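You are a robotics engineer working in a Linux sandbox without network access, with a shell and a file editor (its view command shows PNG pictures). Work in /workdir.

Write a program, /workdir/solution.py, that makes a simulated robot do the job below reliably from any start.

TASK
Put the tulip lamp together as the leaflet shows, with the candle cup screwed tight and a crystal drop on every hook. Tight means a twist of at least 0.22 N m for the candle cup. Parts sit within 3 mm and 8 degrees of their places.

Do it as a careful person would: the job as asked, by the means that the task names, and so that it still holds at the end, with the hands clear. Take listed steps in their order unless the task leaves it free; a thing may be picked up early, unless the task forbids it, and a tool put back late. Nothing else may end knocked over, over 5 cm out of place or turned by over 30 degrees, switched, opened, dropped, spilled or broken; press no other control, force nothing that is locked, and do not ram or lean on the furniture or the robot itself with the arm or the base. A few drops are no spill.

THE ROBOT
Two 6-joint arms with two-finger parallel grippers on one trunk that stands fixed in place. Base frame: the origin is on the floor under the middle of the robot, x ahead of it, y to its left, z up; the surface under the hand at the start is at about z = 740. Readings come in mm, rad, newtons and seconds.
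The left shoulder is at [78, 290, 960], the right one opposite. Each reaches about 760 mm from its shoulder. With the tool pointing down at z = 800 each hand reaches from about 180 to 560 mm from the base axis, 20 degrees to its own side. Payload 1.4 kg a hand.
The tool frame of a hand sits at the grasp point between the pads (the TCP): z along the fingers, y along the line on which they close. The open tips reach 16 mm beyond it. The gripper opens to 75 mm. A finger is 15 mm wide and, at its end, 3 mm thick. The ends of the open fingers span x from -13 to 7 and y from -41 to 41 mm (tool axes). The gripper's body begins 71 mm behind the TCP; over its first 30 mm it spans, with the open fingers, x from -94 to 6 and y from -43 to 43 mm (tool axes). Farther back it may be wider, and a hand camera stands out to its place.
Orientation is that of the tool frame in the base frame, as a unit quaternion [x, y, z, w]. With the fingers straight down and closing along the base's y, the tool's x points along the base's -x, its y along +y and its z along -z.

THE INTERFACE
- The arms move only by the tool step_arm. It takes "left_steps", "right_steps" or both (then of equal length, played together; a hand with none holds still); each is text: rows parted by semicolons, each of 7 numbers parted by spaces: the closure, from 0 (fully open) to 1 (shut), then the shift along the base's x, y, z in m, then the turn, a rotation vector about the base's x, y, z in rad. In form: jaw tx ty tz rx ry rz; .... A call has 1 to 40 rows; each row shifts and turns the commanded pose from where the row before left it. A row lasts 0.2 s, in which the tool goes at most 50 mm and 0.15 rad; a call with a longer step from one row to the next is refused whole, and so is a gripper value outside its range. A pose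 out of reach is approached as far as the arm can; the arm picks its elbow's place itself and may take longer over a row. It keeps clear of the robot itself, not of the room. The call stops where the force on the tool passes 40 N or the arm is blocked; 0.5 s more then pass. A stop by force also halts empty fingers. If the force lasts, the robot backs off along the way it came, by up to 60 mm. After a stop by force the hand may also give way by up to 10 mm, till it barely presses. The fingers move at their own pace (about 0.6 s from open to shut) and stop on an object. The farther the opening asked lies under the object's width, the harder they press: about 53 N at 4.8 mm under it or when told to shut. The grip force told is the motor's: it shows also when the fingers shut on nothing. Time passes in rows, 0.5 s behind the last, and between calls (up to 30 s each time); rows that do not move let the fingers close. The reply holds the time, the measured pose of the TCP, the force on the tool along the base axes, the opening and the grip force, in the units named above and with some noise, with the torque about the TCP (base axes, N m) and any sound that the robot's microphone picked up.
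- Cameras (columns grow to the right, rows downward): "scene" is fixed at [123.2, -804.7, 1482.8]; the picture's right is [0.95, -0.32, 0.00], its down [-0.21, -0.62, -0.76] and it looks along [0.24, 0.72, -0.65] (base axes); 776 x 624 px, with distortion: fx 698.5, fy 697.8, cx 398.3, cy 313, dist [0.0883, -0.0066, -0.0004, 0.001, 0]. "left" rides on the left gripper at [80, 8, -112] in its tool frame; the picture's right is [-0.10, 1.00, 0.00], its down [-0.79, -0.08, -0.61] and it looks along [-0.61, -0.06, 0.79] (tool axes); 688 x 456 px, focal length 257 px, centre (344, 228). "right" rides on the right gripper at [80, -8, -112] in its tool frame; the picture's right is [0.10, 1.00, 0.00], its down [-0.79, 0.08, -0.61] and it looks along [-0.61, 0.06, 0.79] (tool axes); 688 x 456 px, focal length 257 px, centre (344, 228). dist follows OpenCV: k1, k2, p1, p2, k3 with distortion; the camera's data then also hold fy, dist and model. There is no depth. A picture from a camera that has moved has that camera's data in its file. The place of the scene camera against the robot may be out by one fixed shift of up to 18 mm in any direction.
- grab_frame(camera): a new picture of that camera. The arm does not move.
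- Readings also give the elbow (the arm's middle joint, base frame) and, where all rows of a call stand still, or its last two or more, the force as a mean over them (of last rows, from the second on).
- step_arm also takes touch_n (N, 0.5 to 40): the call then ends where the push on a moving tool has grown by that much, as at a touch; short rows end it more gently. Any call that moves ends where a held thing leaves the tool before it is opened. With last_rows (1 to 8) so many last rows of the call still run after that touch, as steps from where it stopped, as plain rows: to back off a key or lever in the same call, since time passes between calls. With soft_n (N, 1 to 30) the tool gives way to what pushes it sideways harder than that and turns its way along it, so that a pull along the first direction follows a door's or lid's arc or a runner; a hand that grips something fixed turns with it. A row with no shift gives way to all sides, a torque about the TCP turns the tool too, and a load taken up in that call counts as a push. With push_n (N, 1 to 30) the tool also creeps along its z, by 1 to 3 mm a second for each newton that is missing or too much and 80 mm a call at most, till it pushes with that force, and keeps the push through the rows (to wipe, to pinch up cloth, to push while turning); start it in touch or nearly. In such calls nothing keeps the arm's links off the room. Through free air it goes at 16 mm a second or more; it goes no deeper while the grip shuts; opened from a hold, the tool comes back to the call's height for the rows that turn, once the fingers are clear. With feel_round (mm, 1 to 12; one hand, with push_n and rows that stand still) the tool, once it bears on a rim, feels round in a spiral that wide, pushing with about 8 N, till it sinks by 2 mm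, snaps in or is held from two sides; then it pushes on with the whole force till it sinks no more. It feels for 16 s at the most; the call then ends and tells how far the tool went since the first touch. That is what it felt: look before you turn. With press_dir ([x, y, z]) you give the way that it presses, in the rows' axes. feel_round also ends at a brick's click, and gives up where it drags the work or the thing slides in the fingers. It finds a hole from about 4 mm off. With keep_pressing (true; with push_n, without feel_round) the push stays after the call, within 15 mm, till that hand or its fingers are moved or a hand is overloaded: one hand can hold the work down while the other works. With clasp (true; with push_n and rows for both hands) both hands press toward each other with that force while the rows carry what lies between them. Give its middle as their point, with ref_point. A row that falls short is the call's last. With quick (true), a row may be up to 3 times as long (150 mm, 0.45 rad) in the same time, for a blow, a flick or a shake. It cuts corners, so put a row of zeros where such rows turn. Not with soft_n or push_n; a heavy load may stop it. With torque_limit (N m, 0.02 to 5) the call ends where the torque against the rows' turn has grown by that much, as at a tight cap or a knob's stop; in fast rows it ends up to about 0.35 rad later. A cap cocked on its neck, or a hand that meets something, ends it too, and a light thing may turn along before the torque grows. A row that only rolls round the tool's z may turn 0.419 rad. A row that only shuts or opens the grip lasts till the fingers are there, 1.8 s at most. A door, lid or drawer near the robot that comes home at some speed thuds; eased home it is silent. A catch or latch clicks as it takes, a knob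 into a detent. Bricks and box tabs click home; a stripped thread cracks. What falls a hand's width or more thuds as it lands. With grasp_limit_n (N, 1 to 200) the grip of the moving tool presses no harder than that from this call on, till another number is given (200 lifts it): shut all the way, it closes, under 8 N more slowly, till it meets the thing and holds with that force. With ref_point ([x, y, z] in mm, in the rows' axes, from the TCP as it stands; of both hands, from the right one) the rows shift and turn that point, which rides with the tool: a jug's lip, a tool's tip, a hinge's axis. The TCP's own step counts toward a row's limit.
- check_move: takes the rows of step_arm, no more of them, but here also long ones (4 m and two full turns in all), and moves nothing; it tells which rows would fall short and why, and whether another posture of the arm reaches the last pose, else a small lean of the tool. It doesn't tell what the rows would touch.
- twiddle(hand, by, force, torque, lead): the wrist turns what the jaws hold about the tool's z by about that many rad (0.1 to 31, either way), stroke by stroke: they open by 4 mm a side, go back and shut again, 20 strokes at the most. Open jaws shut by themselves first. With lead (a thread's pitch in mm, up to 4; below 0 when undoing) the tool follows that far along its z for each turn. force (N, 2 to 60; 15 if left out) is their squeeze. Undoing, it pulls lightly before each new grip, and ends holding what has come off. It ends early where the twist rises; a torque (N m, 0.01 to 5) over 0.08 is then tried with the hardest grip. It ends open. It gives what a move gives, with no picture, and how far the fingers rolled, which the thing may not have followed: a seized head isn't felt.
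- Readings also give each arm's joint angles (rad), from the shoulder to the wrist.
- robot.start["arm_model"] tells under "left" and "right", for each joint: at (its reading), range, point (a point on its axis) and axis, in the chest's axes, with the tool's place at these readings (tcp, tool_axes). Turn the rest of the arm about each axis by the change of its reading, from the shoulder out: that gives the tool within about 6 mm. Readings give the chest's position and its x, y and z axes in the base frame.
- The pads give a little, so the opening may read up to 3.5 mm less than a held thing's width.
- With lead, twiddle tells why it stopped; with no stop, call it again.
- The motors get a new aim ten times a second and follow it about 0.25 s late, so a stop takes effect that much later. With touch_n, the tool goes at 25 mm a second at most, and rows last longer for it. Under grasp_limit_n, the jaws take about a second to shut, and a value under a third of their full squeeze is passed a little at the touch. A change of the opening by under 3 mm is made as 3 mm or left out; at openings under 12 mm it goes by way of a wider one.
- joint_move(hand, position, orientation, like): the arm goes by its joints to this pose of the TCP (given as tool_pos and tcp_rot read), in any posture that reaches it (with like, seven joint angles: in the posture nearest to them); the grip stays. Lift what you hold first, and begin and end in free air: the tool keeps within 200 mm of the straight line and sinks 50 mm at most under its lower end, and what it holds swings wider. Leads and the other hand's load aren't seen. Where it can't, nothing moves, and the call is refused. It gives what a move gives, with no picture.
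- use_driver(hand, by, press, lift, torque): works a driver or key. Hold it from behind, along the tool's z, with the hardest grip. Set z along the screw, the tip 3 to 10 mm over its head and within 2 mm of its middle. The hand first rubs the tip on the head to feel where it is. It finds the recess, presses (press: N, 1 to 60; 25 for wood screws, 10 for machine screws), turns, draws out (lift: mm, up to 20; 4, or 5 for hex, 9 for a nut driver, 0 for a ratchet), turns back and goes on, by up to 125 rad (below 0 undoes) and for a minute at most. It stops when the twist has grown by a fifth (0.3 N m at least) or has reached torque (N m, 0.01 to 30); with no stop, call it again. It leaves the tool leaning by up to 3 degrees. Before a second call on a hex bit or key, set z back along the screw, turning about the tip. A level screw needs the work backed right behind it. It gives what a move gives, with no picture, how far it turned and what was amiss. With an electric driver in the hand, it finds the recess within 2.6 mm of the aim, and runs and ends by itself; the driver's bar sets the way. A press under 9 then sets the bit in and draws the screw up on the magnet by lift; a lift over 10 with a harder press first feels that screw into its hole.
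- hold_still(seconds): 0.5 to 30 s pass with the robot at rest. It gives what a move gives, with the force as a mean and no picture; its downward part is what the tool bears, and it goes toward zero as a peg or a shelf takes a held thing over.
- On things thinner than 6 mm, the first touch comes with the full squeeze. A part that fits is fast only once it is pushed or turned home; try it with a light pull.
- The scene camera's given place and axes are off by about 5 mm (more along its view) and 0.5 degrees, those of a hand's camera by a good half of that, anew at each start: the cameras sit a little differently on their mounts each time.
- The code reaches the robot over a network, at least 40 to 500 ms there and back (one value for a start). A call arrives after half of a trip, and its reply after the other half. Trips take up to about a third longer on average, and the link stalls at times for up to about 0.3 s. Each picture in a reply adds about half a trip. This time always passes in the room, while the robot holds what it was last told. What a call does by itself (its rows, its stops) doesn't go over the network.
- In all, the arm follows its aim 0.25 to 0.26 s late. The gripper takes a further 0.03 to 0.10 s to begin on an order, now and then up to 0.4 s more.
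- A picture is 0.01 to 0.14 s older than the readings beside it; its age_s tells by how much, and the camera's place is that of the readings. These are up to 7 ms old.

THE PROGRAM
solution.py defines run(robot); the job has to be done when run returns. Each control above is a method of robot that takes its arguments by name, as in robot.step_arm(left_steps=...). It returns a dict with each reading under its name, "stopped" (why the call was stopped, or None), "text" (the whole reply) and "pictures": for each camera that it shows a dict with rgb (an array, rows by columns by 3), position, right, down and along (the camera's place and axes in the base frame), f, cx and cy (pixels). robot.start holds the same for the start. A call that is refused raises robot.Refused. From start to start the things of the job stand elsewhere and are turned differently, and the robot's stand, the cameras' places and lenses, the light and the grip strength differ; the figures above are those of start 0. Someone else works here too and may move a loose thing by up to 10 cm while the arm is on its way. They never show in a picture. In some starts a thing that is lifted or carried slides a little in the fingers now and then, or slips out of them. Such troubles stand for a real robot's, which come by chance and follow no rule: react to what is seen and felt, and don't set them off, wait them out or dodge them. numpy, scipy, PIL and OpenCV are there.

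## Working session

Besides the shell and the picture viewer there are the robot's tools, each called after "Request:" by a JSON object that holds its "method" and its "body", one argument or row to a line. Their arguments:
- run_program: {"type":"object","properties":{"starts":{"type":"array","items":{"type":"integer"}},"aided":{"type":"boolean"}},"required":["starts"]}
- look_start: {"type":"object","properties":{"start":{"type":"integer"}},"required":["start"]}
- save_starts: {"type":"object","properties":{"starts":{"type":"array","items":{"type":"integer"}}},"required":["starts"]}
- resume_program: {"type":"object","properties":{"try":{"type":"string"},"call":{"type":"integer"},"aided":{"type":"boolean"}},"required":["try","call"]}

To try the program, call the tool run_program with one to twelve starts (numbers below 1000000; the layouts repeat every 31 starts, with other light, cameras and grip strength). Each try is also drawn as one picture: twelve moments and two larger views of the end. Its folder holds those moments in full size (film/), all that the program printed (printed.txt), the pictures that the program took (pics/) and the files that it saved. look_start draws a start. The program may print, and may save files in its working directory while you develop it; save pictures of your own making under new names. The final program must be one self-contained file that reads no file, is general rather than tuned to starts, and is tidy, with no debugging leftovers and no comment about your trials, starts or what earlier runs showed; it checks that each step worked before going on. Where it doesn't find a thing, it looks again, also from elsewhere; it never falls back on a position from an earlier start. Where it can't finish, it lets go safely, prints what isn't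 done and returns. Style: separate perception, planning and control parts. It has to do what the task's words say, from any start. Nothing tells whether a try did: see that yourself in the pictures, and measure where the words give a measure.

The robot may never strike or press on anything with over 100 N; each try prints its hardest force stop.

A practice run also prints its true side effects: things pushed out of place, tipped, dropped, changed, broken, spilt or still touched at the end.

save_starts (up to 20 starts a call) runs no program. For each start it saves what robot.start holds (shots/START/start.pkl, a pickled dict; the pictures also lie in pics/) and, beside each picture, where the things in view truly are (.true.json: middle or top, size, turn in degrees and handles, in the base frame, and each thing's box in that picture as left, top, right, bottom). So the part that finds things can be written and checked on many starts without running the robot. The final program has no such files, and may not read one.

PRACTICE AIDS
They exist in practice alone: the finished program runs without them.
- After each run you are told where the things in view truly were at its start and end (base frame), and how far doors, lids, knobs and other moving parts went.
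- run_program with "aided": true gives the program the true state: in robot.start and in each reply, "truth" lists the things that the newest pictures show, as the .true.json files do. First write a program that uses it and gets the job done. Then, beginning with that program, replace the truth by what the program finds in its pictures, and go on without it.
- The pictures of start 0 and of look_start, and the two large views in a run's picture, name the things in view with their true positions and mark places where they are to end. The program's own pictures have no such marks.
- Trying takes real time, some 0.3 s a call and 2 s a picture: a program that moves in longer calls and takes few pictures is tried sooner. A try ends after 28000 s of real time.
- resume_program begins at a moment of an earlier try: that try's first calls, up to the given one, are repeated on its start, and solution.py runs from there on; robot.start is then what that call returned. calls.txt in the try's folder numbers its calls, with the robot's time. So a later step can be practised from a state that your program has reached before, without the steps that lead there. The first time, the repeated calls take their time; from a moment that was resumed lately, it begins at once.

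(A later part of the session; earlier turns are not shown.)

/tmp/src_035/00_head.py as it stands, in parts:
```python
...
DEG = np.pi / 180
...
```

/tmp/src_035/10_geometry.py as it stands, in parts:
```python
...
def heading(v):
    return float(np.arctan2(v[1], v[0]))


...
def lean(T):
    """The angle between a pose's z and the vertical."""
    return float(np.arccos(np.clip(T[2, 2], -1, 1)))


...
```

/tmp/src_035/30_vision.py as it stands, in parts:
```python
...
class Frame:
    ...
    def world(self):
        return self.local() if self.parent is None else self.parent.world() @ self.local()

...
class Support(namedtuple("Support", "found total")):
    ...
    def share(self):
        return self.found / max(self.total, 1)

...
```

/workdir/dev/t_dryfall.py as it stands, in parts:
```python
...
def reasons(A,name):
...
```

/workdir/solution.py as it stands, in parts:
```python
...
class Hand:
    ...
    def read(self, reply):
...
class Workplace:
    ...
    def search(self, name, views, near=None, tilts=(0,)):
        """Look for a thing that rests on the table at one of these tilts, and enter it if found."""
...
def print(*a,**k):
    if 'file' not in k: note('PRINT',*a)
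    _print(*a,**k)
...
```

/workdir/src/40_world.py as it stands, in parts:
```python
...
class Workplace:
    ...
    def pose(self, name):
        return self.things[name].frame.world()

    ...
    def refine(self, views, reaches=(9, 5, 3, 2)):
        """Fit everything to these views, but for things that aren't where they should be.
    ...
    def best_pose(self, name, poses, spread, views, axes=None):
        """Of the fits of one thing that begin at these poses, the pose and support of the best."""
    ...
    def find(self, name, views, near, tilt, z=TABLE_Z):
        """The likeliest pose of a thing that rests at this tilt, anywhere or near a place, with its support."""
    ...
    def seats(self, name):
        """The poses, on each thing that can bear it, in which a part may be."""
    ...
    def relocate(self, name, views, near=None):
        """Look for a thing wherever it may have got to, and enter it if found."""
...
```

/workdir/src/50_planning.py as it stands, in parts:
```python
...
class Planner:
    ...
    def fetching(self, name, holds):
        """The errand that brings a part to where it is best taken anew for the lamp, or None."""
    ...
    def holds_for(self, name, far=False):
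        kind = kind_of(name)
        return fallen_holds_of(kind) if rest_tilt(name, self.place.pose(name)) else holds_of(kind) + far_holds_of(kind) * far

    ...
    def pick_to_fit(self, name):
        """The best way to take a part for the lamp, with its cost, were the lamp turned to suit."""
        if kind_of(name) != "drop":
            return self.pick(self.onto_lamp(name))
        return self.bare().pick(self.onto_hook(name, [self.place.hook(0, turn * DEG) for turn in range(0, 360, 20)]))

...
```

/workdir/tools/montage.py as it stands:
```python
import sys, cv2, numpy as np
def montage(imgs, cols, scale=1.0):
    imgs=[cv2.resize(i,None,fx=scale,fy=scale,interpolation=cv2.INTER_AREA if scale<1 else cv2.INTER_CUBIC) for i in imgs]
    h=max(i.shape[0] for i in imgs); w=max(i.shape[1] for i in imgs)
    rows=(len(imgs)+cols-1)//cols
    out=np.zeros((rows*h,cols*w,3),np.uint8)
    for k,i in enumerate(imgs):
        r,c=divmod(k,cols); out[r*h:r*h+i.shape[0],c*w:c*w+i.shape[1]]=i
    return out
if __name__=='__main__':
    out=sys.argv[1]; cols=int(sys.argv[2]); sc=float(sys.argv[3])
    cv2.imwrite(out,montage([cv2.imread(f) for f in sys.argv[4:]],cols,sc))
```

View /workdir/view/m.png

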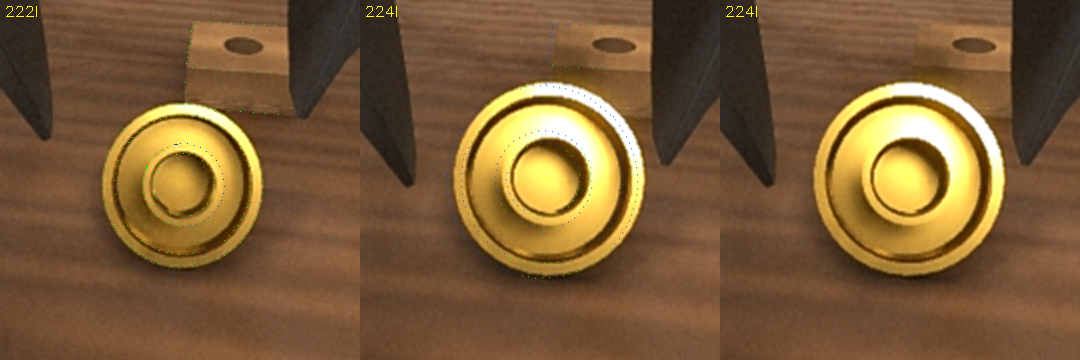

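```bash
cd /workdir && cat dev/off.py | cut -c1-220 | head -50; ls dev; ls runs/038_start2 | head -30; cat tools/ed.py
```

```text
"offline helpers"
import glob,pickle,json,sys,time
for f in sorted(glob.glob('/workdir/src/*.py')): exec(compile(open(f).read(),f,'exec'))
sys.path.insert(0,'/workdir/tools'); sys.path.insert(0,'/workdir/dev')
from montage import montage
np.set_printoptions(precision=2,suppress=True,linewidth=200)
NAMES={'lamp foot':'foot','lamp stem':'stem','drip dish':'dish','crystal drop':'drop','stub candle':'candle','tulip shade':'shade','candle cup':'cup','prism rack':'rack','candle block':'block','leaflet':'leaflet'}
def truth_of(s):
    T={}
    for c in ('scene','left','right'):
        for t in json.load(open(f'/workdir/shots/{s%31}/pics/000_{c}.true.json'))['things']: T[(t['name'],tuple(t['centre']))]=t
    out=[]
    for t in T.values():
        n=NAMES[t['name']]; yaw=t['yaw']*DEG+(np.pi/2 if n in('rack','leaflet') else 0)
        out.append((n,upright(t['centre'][0],t['centre'][1],yaw,t['foot_top_z'][0])))
    return out
def draw(view,fit=None,bodies=None,z=3,crop=None,flip=True,gain=1.4):
    im=cv2.resize(np.clip(view.rgb[...,::-1]*gain,0,255).astype(np.uint8),None,fx=z,fy=z,interpolation=cv2.INTER_CUBIC)
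    P=lambda p:(int(round((p[0]+.5)*z-.5)),int(round((p[1]+.5)*z-.5)))
    if fit is not None:
        for m in fit.matches:
            if m.view is view:
                e,_,px,_=fit.residuals(m)
                for p,t,s,ee in zip(px,m.target,m.strength,e):
                    cv2.circle(im,P(p),1 if z>2 else 0,(0,255,0) if s>0.3 and abs(ee)<1.2 else (255,80,0),-1)
    for b in bodies or []:
        for p in view.visible_outline(b,bodies)[1]: cv2.circle(im,P(p),1 if z>2 else 0,(255,255,0),-1)
    if crop is not None:
        x,y,r=crop; im=cv2.getRectSubPix(im,(int(2*r*z),int(2*r*z)),(float(x*z),float(y*z)))
    return np.ascontiguousarray(im[::-1,::-1]) if flip else im
def tool_of(r,h): return pose(r[h+'_tool_pos'],Rotation.from_quat(r[h+'_tcp_rot']).as_matrix())
def load_calls(run):
    out=[]
    with open(f'{run}/calls.pkl','rb') as f:
        while True:
            try: out.append(pickle.load(f))
            except Exception: break
    files=[f for f in sorted(glob.glob(f'{run}/pics/*.png'),key=lambda f:int(f.split('/')[-1].split('_')[0])) if '/000_' not in f]
    for n,name,args,r in out[::-1]:
        for c,p in r.get('pictures',{}).items():
            p['file']=f'{run}/pics/000_{c}.png' if name=='start' else (files.pop() if files else None)
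    return out
def with_rgb(run,n,reply):
    r=dict(reply); r['pictures']={c:dict(p,rgb=cv2.imread(p['file'])[...,::-1].copy()) for c,p in reply['pictures'].items()}
    return r
def survey_views(run):
    C=load_calls(run); S=with_rgb(run,0,C[0][3]); H={h:Hand(h,S) for h in HANDS}; V=[]
    scene=Frame(camera_pose(S['pictures']['scene']),(12,12,12,.012,.012,.012))
    for n,name,args,r in C:
        if name in('start','grab_frame'):
cache_0.pkl
cache_1.pkl
cache_10.pkl
cache_11.pkl
cache_12.pkl
cache_13.pkl
cache_14.pkl
cache_15.pkl
cache_16.pkl
cache_17.pkl
cache_18.pkl
cache_19.pkl
cache_2.pkl
cache_20.pkl
cache_21.pkl
cache_22.pkl
cache_23.pkl
cache_24.pkl
cache_25.pkl
cache_26.pkl
cache_27.pkl
cache_28.pkl
cache_29.pkl
cache_3.pkl
cache_30.pkl
cache_4.pkl
cache_5.pkl
cache_6.pkl
cache_7.pkl
cache_8.pkl
cache_9.pkl
cams.pkl
crop.py
dry.py
falls.py
harness.py
kin.py
off.py
ov.py
p_calib.py
p_closeup.py
p_ctl.py
p_dead.py
p_drop.py
p_fall.py
p_grip.py
p_id.py
p_id2.py
p_id3.py
p_job.py
p_res.py
p_survey.py
probe.py
resume.py
t1.py
t_all.py
t_det.py
t_det2.py
t_drop.py
t_dry.py
t_dryfall.py
t_edge.py
t_err.py
t_err2.py
t_f.py
t_f2.py
t_fall.py
t_fit.py
t_gap.py
t_lay.py
t_refine.py
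t_shape.py
t_sur.py
t_top.py
trace.py
calls.pkl
calls.txt
film
film.png
log.txt
overlays.pkl
pics
printed.txt
snap_s1_23.pkl
snap_s2_56.pkl
snap_s3_106.pkl
snap_s4_166.pkl
snap_s5_218.pkl
snap_s6_268.pkl
snap_s7_297.pkl
solution.py
def sub(f,*pairs):
    s=open(f).read()
    for a,b in zip(pairs[::2],pairs[1::2]):
        assert s.count(a)==1,(f,a,s.count(a)); s=s.replace(a,b)
    open(f,'w').write(s)
```

```bash
cd /workdir && tail -12 dev/off.py | cut -c1-250; cat dev/dry.py dev/t_dry.py dev/t_dryfall.py | cut -c1-240
```

```text
            for h in W.hands: h.read(r)
    return W,V
def gauge_errors(W,s):
    T={k:t for k,t in truth_of(s) if k!='drop'}; ks=[k for k in Workplace.LANDMARKS if k in T and k in W.things]
    A=np.array([W.pose(k)[:2,3] for k in ks]); B=np.array([T[k][:2,3] for k in ks]); good=np.linalg.norm(A-B,axis=1)<40
    a,b=A[good]-A[good].mean(0),B[good]-B[good].mean(0); th=np.arctan2((a[:,0]*b[:,1]-a[:,1]*b[:,0]).sum(),(a*b).sum()); R=rotation(UP*th)[:2,:2]
    f=lambda p:R@(p-A[good].mean(0))+B[good].mean(0)
    return {k:(np.linalg.norm(f(W.pose(k)[:2,3])-T[k][:2,3]),(heading(W.pose(k)[:,0])+th-heading(T[k][:,0]))/DEG) for k in T if k in W.things},B[good].mean(0)-A[good].mean(0),th/DEG
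def load_snap(path):
    import types
    m=types.ModuleType('<run_path>'); m.__dict__.update(globals()); sys.modules['<run_path>']=m
    return pickle.load(open(glob.glob('/workdir/runs/'+path+'*')[0],'rb'))
"dry runs of the planning: ideal arms, true things"
exec(open('/workdir/dev/off.py').read())
import traceback,os
class FakeRobot:
    def __init__(s,start): s.start=start
    class Refused(Exception): pass
def ideal_place(s,A=None):
    S=pickle.load(open(f'/workdir/shots/{s}/start.pkl','rb')); A=(A or Assembly)(FakeRobot(S)); W=A.place
    cache=f'/workdir/dev/cache_{s}.pkl'; T=truth_of(s); D={k:t for k,t in T if k!='drop'}
    if not os.path.exists(cache):
        V=[W.view(h,S['pictures'][h.name]) for h in W.hands]+[W.view(None,S['pictures']['scene'])]
        W.table=TableTop(V)
        for k,t in D.items(): W.stand(k,t)
        for k in ('leaflet','block'):
            if k not in D and W.search(k,V): D[k]=W.pose(k)
        pickle.dump((W.table.sides,D),open(cache,'wb'))
    sides,D=pickle.load(open(cache,'rb')); W.table=TableTop.__new__(TableTop); W.things={}
    near=min(min(apply(t,SHAPES[k].cloud)[:,0].min() for k,t in D.items())-15,400)
    W.table.sides=np.array([[-1,0,max(near,170)],[1,0,-near-700],[0,1,-600],[0,-1,-600]],float)
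    if 'leaflet' not in D or np.linalg.norm(D['leaflet'][:2,3]-(D['rack'][0,3]+290,-330))>220: D['leaflet']=upright(max(D['rack'][0,3],D['foot'][0,3]-60 if D['foot'][1,3]<-150 else 0)+260,-330,0)
    for k,t in D.items(): W.stand(k,t)
    W.enter_drops(); return A
def put_q(hand,q):
    hand.q=np.array(q); hand.frame.parent=Frame(np.eye(4),hand.PLAY,ToolFrame(hand.calibration,hand.q))
LOG=[]
def why(C,q):
    out=[]
    for k,sol in enumerate(arm_solids(C.hand,q,C.opening,C.load)):
        sp=C.felt if k==0 else C.met if k==6 else (); p='finger palm stalk wrist fore upper load'.split()[k]
        if k not in (0,6) or 'table' not in C.grazed or height_over_table(sol)<-2: out.append((height_over_table(sol),p,'table'))
        out+=[(gap(sol,o,ARM_GUARD),p,'arm%d'%(j%6)) for j,o in enumerate(C.other_arm)]+[(gap(sol,o),p,n) for n,o in C.things.items() if n not in sp]+[(gap(sol,(t,np.eye(4)),TRUNK_GUARD),p,'trunk%d'%j) for j,t in enumerate(TRUNK) if k not i
    return '%.0f,%s,%s'%min(out)
class FakeMotion:
    def __init__(s,A): s.A=A; s.robot=A.place.robot; s.t=0; s.n=0; s.k=0
    def follow(s,hand,path,speed=200.,free=True,**k):
        W=s.A.place; s.n+=1; s.t+=len(timed(hand.kinematics,[hand.q]+list(path),speed))*.2+1.2
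        if speed<140:
            near=[n for n,b in W.things.items() if b is not hand.held and gap((finger_shape(round(hand.opening)),hand.tool_at(path[-1])),(b.shape,b.frame.world()))<12 or gap((finger_shape(round(hand.opening)),hand.tool()),(b.shape,b.frame.w
            C=Clearance(W,hand,hand.opening,None,felt=near,grazed=['table','rack'],other_arm=present_solids(W.other(hand))); g=min(C(q) for q in path[::2]+path[-1:])
            if g<1.5: LOG.append('!%s:%s'%(traceback.extract_stack()[-3].name[:5],why(C,min(path[::2]+path[-1:],key=C))))
        put_q(hand,path[-1])
    def jaws(s,hand,opening,force=200): hand.opening=opening; s.t+=1.5
    def twist(s,hand): s.k+=1; return 0.05 if s.k<4 else 1.0
    def __getattr__(s,n): return lambda *a,**k:None
class Sure(dict):
    def __missing__(s,k): return Support(100,100)
Hand.grips=lambda h:(setattr(h,'opening',h.hold.width),True)[1]
class Dry(Assembly):
    def look(s,*h,**k): return Sure()
    def trim(s,*a,**k): return True
    def release_cup(s,hand,by):
        s.motion.jaws(hand,hand.hold.opening); s.place.stand('foot',s.place.pose('foot')@upright(0,0,by,0)); return 0
    def close_on(s,name,pick):
        z=np.array(pick.hold.tool)
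        LOG.append('%s:%s%.0f%s'%(name[:2],pick.hand.name[0].upper(),180-lean(z)/DEG,('/%.0f'%(heading(z[:,2])/DEG) if 'drop' in name else '')+('*' if pick.hold.cost>=2 and 'drop' not in name else '')))
        return super().close_on(name,pick)
    def carry(s,errand,hand):
        w=super().carry(errand,hand)
        if w.cost: LOG[-1]+='+%.1f'%w.cost
        return w
    def turn_lamp(s,a):
        if a: LOG.append('T%.0f'%(a/DEG))
        super().turn_lamp(a)
    def get_round_cup(s,a):
        r=super().get_round_cup(a)
        if r[2]<a-.2 or a>3.3: LOG.append('(%s%.0f %.0f)'%(r[0].name[0].upper(),180-lean(r[0].hold.tool)/DEG,r[2]/DEG))
        return r
def dry(s,shake=None):
    A=ideal_place(s,Dry); A.motion=FakeMotion(A); LOG.clear(); t=time.process_time(); W=A.place
    for h in W.hands: h.opening=0; put_q(h,posture_at(h,SURVEY[-1]))
    try:
        for words,f,name in list_from(A.steps()):
            if shake: shake(A,words,name)
            f()
            if name=='foot': LOG.append('@%d,%d %.0fc'%(*W.pose('foot')[:2,3],time.process_time()-t))
        A.leave()
    except Trouble as e: LOG.append('FAIL '+str(e))
    except Exception: LOG.append(traceback.format_exc()[-400:].replace('\n',' '))
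    print(s,' '.join(LOG).replace('dr:R55/0','D').replace('dr:R55/-0','D'),'%.0fs %.0fc'%(A.motion.t,time.process_time()-t),flush=True); return A
def list_from(g):
    next(g); return g
exec(open('/workdir/dev/dry.py').read())
for s in map(int,sys.argv[1:]): dry(s)
exec(open('/workdir/dev/dry.py').read())
def _sd(s,errand,hand,f=Dry.set_down):
    f(s,errand,hand); T=s.place.pose(errand.name); LOG.append('>%d@%d,%d'%(rest_tilt(errand.name,T),*T[:2,3]))
Dry.set_down=_sd
def reasons(A,name):
    from collections import Counter
    W=A.place; T=W.pose(name); c=Counter()
    for hand,hold in product(W.hands,A.planner.holds_for(name)):
        for turn in range(0,360,180 if 'drop' in name else 10):
            tool=T@upright(0,0,turn*DEG,0)@hold.tool; q=hand.posture_for(tool)
            if strain(hand,q)==np.inf or height_over_table((finger_shape(hold.opening),tool))<-2: continue
            qs=[q,hand.posture_for(drawn_back(hand,tool,25)),hand.posture_for(drawn_back(hand,tool))]
            if min(hand.kinematics.slack(x) for x in qs)<.03: c['back']+=1; continue
            C=Clearance(W,hand,hold.opening,felt=[name],grazed=['table','rack']); x=min(qs,key=C)
            c['ok' if C(x)>=3 else why(C,x).split(',',1)[1]]+=1
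    return str(c.most_common(5))
for s in map(int,sys.argv[1:]):
    dice=np.random.default_rng(s+int(os.environ.get('SEED',0))); A0=ideal_place(s,Dry); spot=A0.planner.lamp_spot()
    for name in os.environ.get('P','stem,cup,drop 2,candle,shade').split(','):
        A=ideal_place(s,Dry); A.motion=FakeMotion(A); W=A.place; LOG.clear(); W.stand('foot',upright(*spot[:2])); kind=kind_of(name)
        for h in W.hands: h.opening=0; put_q(h,posture_at(h,SURVEY[-1]))
        for n in ('stem','dish','cup','drop','candle','shade'):
            if n==kind: break
            if n=='drop':
                for k in range(6): W.hang(f'drop {k+1}',k,0)
            else: W.attach(n,W.things['foot'].frame,pose(SEATS[n]*UP),loose(0,0))
        if kind=='drop':
            for k in (0,2,3): W.hang(f'drop {k+1}',k,0)
        T0=W.pose(name); tilt=FALLEN[kind][0] if dice.uniform()<0.8 else FALLEN[kind][-1]
        while True:
            az=dice.uniform(0,6.28); p=T0[:3,3]+dice.uniform(30,110)*level(az); yaw=az+dice.normal(0,1)
            on=kind=='drop' and SHAPES['rack'].distance(apply(inverse(W.pose('rack')),p+UP*5)[None])[0]<-4.9
            T=upright(p[0],p[1],yaw,TABLE_Z+28*on)@resting(kind,tilt)@upright(0,0,dice.integers(4)*45*DEG,0)
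            if all(gap((SHAPES[kind],T),(b.shape,b.frame.world()))>(-1 if on and n=='rack' else 2) for n,b in W.things.items() if n!=name) and W.table.margin(p)>20: break
        W.stand(name,T); t=time.process_time(); hand=min(W.hands,key=lambda h:np.linalg.norm((h.base()-p)[:2]))
        head='%d %-6s t%d%s r%.0f h%.0f:'%(s,name,tilt,'R'*int(on),np.linalg.norm((hand.base()-p)[:2]),wrap(yaw-heading(p-hand.base()))/DEG)
        try: (A.hang if kind=='drop' else A.fit)(name)
        except Trouble as e: LOG.append('FAIL '+str(e)+' '+reasons(A,name))
        except Exception: LOG.append(traceback.format_exc()[-500:].replace('\n',' '))
        print(head,' '.join(LOG),'%.0fc'%(time.process_time()-t),flush=True)
```

```bash
cd /workdir && cat > dev/replay.py <<'E'
"replay.py RUN call...: replays a run with its own code; saves (Assembly, last views) after these calls to /tmp/st_RUN_call.pkl"
import sys,os,glob,pickle,types,cv2,tempfile
run=glob.glob('/workdir/runs/'+sys.argv[1]+'*')[0]; stops=sorted(map(int,sys.argv[2:]))
o={}; exec(open('/workdir/dev/off.py').read(),o); C={n:(name,r) for n,name,_,r in o['load_calls'](run)}
os.chdir(tempfile.mkdtemp()); G={'__name__':'<run_path>'}; exec(compile(open(run+'/solution.py').read(),'solution.py','exec'),G)
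snaps=sorted((int(f.split('_')[-1][:-4]),f) for f in glob.glob(run+'/snap_*.pkl')); snaps=[x for x in snaps if x[0]<stops[0]]
n0=snaps[-1][0] if snaps else min(C)
if snaps: G['RESUME']=snaps[-1][1].split('/runs/')[1]
STATE={}; VIEWS=[]
class Done(BaseException): pass
class R:
    class Refused(Exception): pass
    n=n0; start=o['with_rgb'](run,0,C[n0][1])
    def __getattr__(s,name):
        def call(**k):
            R.n+=1; assert C[R.n][0]==name,(R.n,name,C[R.n][0]); return o['with_rgb'](run,0,C[R.n][1])
        return call
def dump():
    A=STATE['A']; G['_mod'](); r=A.place.robot; A.place.robot=A.motion.robot=None
    pickle.dump((A,VIEWS[-12:]),open('/tmp/st_%s_%d.pkl'%(sys.argv[1],R.n),'wb')); A.place.robot=A.motion.robot=r
    stops.pop(0)
    if not stops: raise Done
def view(self,*a,f=G['Workplace'].view,**k):
    v=f(self,*a,**k); VIEWS.append(v); del VIEWS[:-12]
    if R.n>=stops[0]: dump()
    return v
G['Workplace'].view=view
def steps(self,f=G['Assembly'].steps): STATE['A']=self; return f(self)
G['Assembly'].steps=steps; G['snapshot']=lambda *a:None; G['_print']=lambda *a,**k:None
if 'DROP_P' in G:
    import ast,re
    log=open(run+'/log.txt').read(); plan=ast.literal_eval(re.search(r'FALL PLAN (.*)',log).group(1))
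    for m in re.finditer(r'^ *(\d+).*LETTING FALL (\w+)',log,re.M):
        if int(m.group(1))<n0: plan[m.group(2)].pop(0)
    G['_FALLS'].update(plan)
try: G['run'](R()); print('ended at',R.n,open('log.txt').read()[-600:])
except Done: print('saved')
E
cat >> dev/off.py <<'E'
def load_state(run,n):
    import types
    m=types.ModuleType('<run_path>'); m.__dict__.update(globals()); sys.modules['<run_path>']=m
    return pickle.load(open(f'/tmp/st_{run}_{n}.pkl','rb'))
E
(OMP_NUM_THREADS=1 python3 dev/replay.py 038_start2 321 326 346 357; OMP_NUM_THREADS=1 python3 dev/replay.py 038_start4 72) & (OMP_NUM_THREADS=1 python3 dev/replay.py 038_start10 266 271;OMP_NUM_THREADS=1 python3 dev/replay.py 038_start3 224;OMP_NUM_THREADS=1 python3 dev/replay.py 038_start3 358); wait; ls /tmp/st_*
```

```text
saved
saved
saved
saved
saved
/tmp/st_038_start10_266.pkl
/tmp/st_038_start10_271.pkl
/tmp/st_038_start2_321.pkl
/tmp/st_038_start2_326.pkl
/tmp/st_038_start2_346.pkl
/tmp/st_038_start2_357.pkl
/tmp/st_038_start3_224.pkl
/tmp/st_038_start3_358.pkl
/tmp/st_038_start4_72.pkl
```

```bash
cd /workdir && cat > /tmp/t1.py <<'E'
exec(open('/workdir/dev/off.py').read())
for run,n,name in (('038_start2',346,'drop 5'),('038_start2',357,'drop 5'),('038_start3',358,'drop 3')):
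    A,V=load_state(run,n); W=A.place; V=V[-3:]; W.refine(V); print(run,n,W.pose(name)[:3,3],[v.frame.world()[:3,3].round() for v in V])
    for parent,poses in W.seats(name).items():
        for k in range(0,len(poses),8 if parent=='rack' else 1):
            T,s=W.best_pose(name,[W.pose(parent)@e for e in poses[k:k+(8 if parent=='rack' else 1)]],(2,2,3,.1,.1,.3),V); print(parent,T[:3,3].round(),'lean%.0f yaw%.0f'%(lean(T)/DEG,heading(T[:,0])/DEG),'%.0f/%d %.2f'%(s.found,s.total,s.share()))
    for z in (740,768):
        T,s=W.find(name,V,W.pose(name)[:3,3],90,z); print('table',z,T is not None and T[:3,3].round(),'%.0f/%d %.2f'%(s.found,s.total,s.share()))
E
python3 /tmp/t1.py; python3 dev/ov.py 038_start2 1 2 344 345
```

```text
038_start2 346 [321.08  64.28 803.3 ] [array([ 159.,  418., 1098.]), array([ 270., -129.,  983.]), array([  66., -748., 1514.])]
rack [ 484. -359.  744.] lean18 yaw168 43/108 0.40
rack [ 471. -427.  745.] lean18 yaw-167 46/104 0.44
dish [223. 102. 806.] lean6 yaw-165 38/231 0.16
dish [323.  62. 804.] lean7 yaw-73 31/179 0.17
dish [344. 115. 806.] lean10 yaw19 71/215 0.33
dish [309. 164. 804.] lean17 yaw33 47/118 0.40
dish [247. 158. 799.] lean6 yaw121 49/168 0.29
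table 740 [350.  34. 747.] 169/207 0.82
table 768 False 0/0 0.00
038_start2 357 [ 471.54 -427.    743.68] [array([347., 345., 929.]), array([ 302., -327.,  982.]), array([  66., -749., 1515.])]
rack [ 485. -356.  751.] lean26 yaw156 68/202 0.33
rack [ 473. -425.  742.] lean18 yaw-172 71/185 0.38
dish [223. 101. 805.] lean8 yaw-165 34/149 0.23
dish [320.  62. 802.] lean0 yaw-52 0/0 0.00
dish [340. 116. 801.] lean4 yaw12 16/66 0.25
dish [301. 165. 799.] lean6 yaw25 71/202 0.35
dish [248. 158. 795.] lean6 yaw171 38/186 0.21
table 740 [ 544. -575.  746.] 35/59 0.59
table 768 False 0/0 0.00
038_start3 358 [ 413.98 -296.37  776.45] [array([ 156.,  419., 1100.]), array([ 213., -293.,  983.]), array([ 408.,  813., 1296.])]
rack [ 413. -297.  744.] lean9 yaw103 125/153 0.82
dish [433.  12. 801.] lean11 yaw102 86/282 0.30
dish [384. -16. 803.] lean6 yaw134 58/328 0.18
dish [391. -78. 800.] lean1 yaw-166 83/307 0.27
dish [ 439. -101.  797.] lean5 yaw-100 29/160 0.18
dish [487. -73. 797.] lean8 yaw-3 63/255 0.25
dish [481. -10. 811.] lean5 yaw17 54/221 0.24
table 740 False 0/0 0.00
table 768 [ 379. -300.  778.] 83/222 0.37
```

View /workdir/view/m.png

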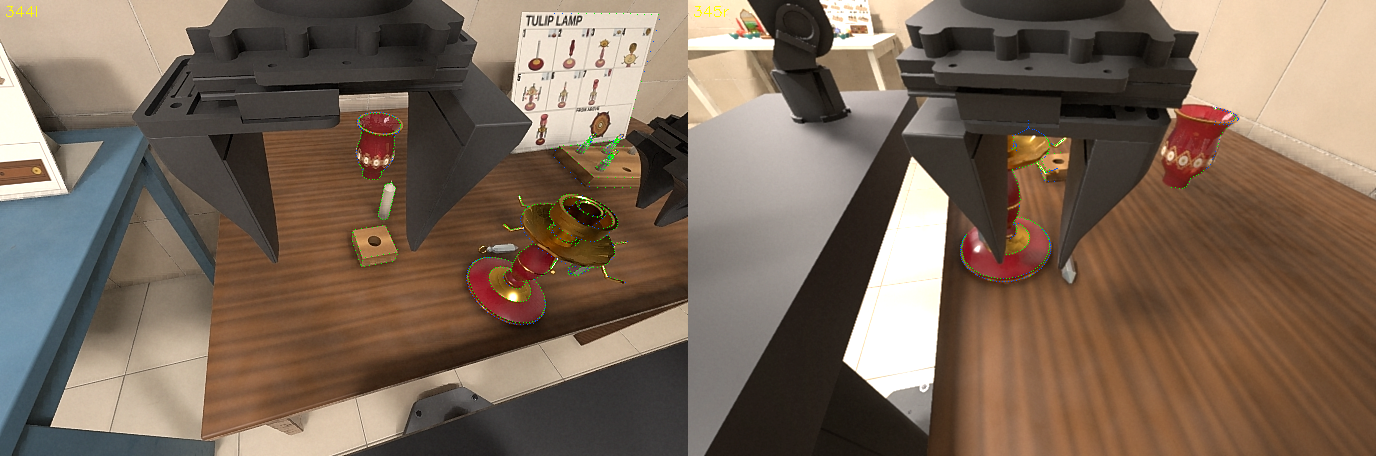

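```bash
cd /workdir && cat > /tmp/t2.py <<'E'
src=open('/workdir/dev/t_dryfall.py').read(); exec(src[:src.index('for s in map(int')].replace('Hand.grips','_x'))
A,V=load_state('038_start4',72); W=A.place; V=V[-3:]; s=W.refine(V); print({k:'%.0f/%d'%v for k,v in s.items()})
print(W.relocate('stem',V,W.pose('stem')[:3,3])); print({k:W.pose(k)[:3,3].round() for k in W.things if 'drop' not in k}, heading(W.pose('stem')[:,2])/DEG)
print(reasons(A,'stem')); print(W.relocate('candle',V,W.pose('candle')[:3,3]),W.pose('candle')[:3,3],heading(W.pose('candle')[:,2])/DEG); print(reasons(A,'stem'))
t=time.time(); print(A.planner.pick_to_fit('stem')[0],time.time()-t); e=A.planner.fetching('stem',A.planner.holds_for('stem')); print(e and e.ways[0].goal,time.time()-t)
E
python3 /tmp/t2.py; python3 dev/ov.py 038_start4 1 2 70 71
```

```text
{'foot': '472/671', 'shade': '73/183', 'dish': '107/175', 'rack': '384/546', 'leaflet': '255/388', 'stem': '0/208', 'cup': '25/77', 'block': '14/22', 'candle': '3/137', 'drop 1': '54/76', 'drop 2': '56/73', 'drop 3': '55/76', 'drop 4': '50/76', 'drop 5': '48/76', 'drop 6': '48/76'}
True
{'foot': array([457., -74., 740.]), 'shade': array([386., 249., 740.]), 'dish': array([346.,  47., 740.]), 'rack': array([ 427., -289.,  740.]), 'leaflet': array([ 788., -178.,  740.]), 'stem': array([617., 150., 759.]), 'cup': array([355., 387., 740.]), 'block': array([459., 388., 740.]), 'candle': array([543., 115., 740.])} 150.80609971216614
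[('stalk,shade', 14)]
True [533.57 109.02 749.18] -154.54246659436788
[('stalk,shade', 14)]
inf 0.8898823261260986
None 37.054593086242676
```

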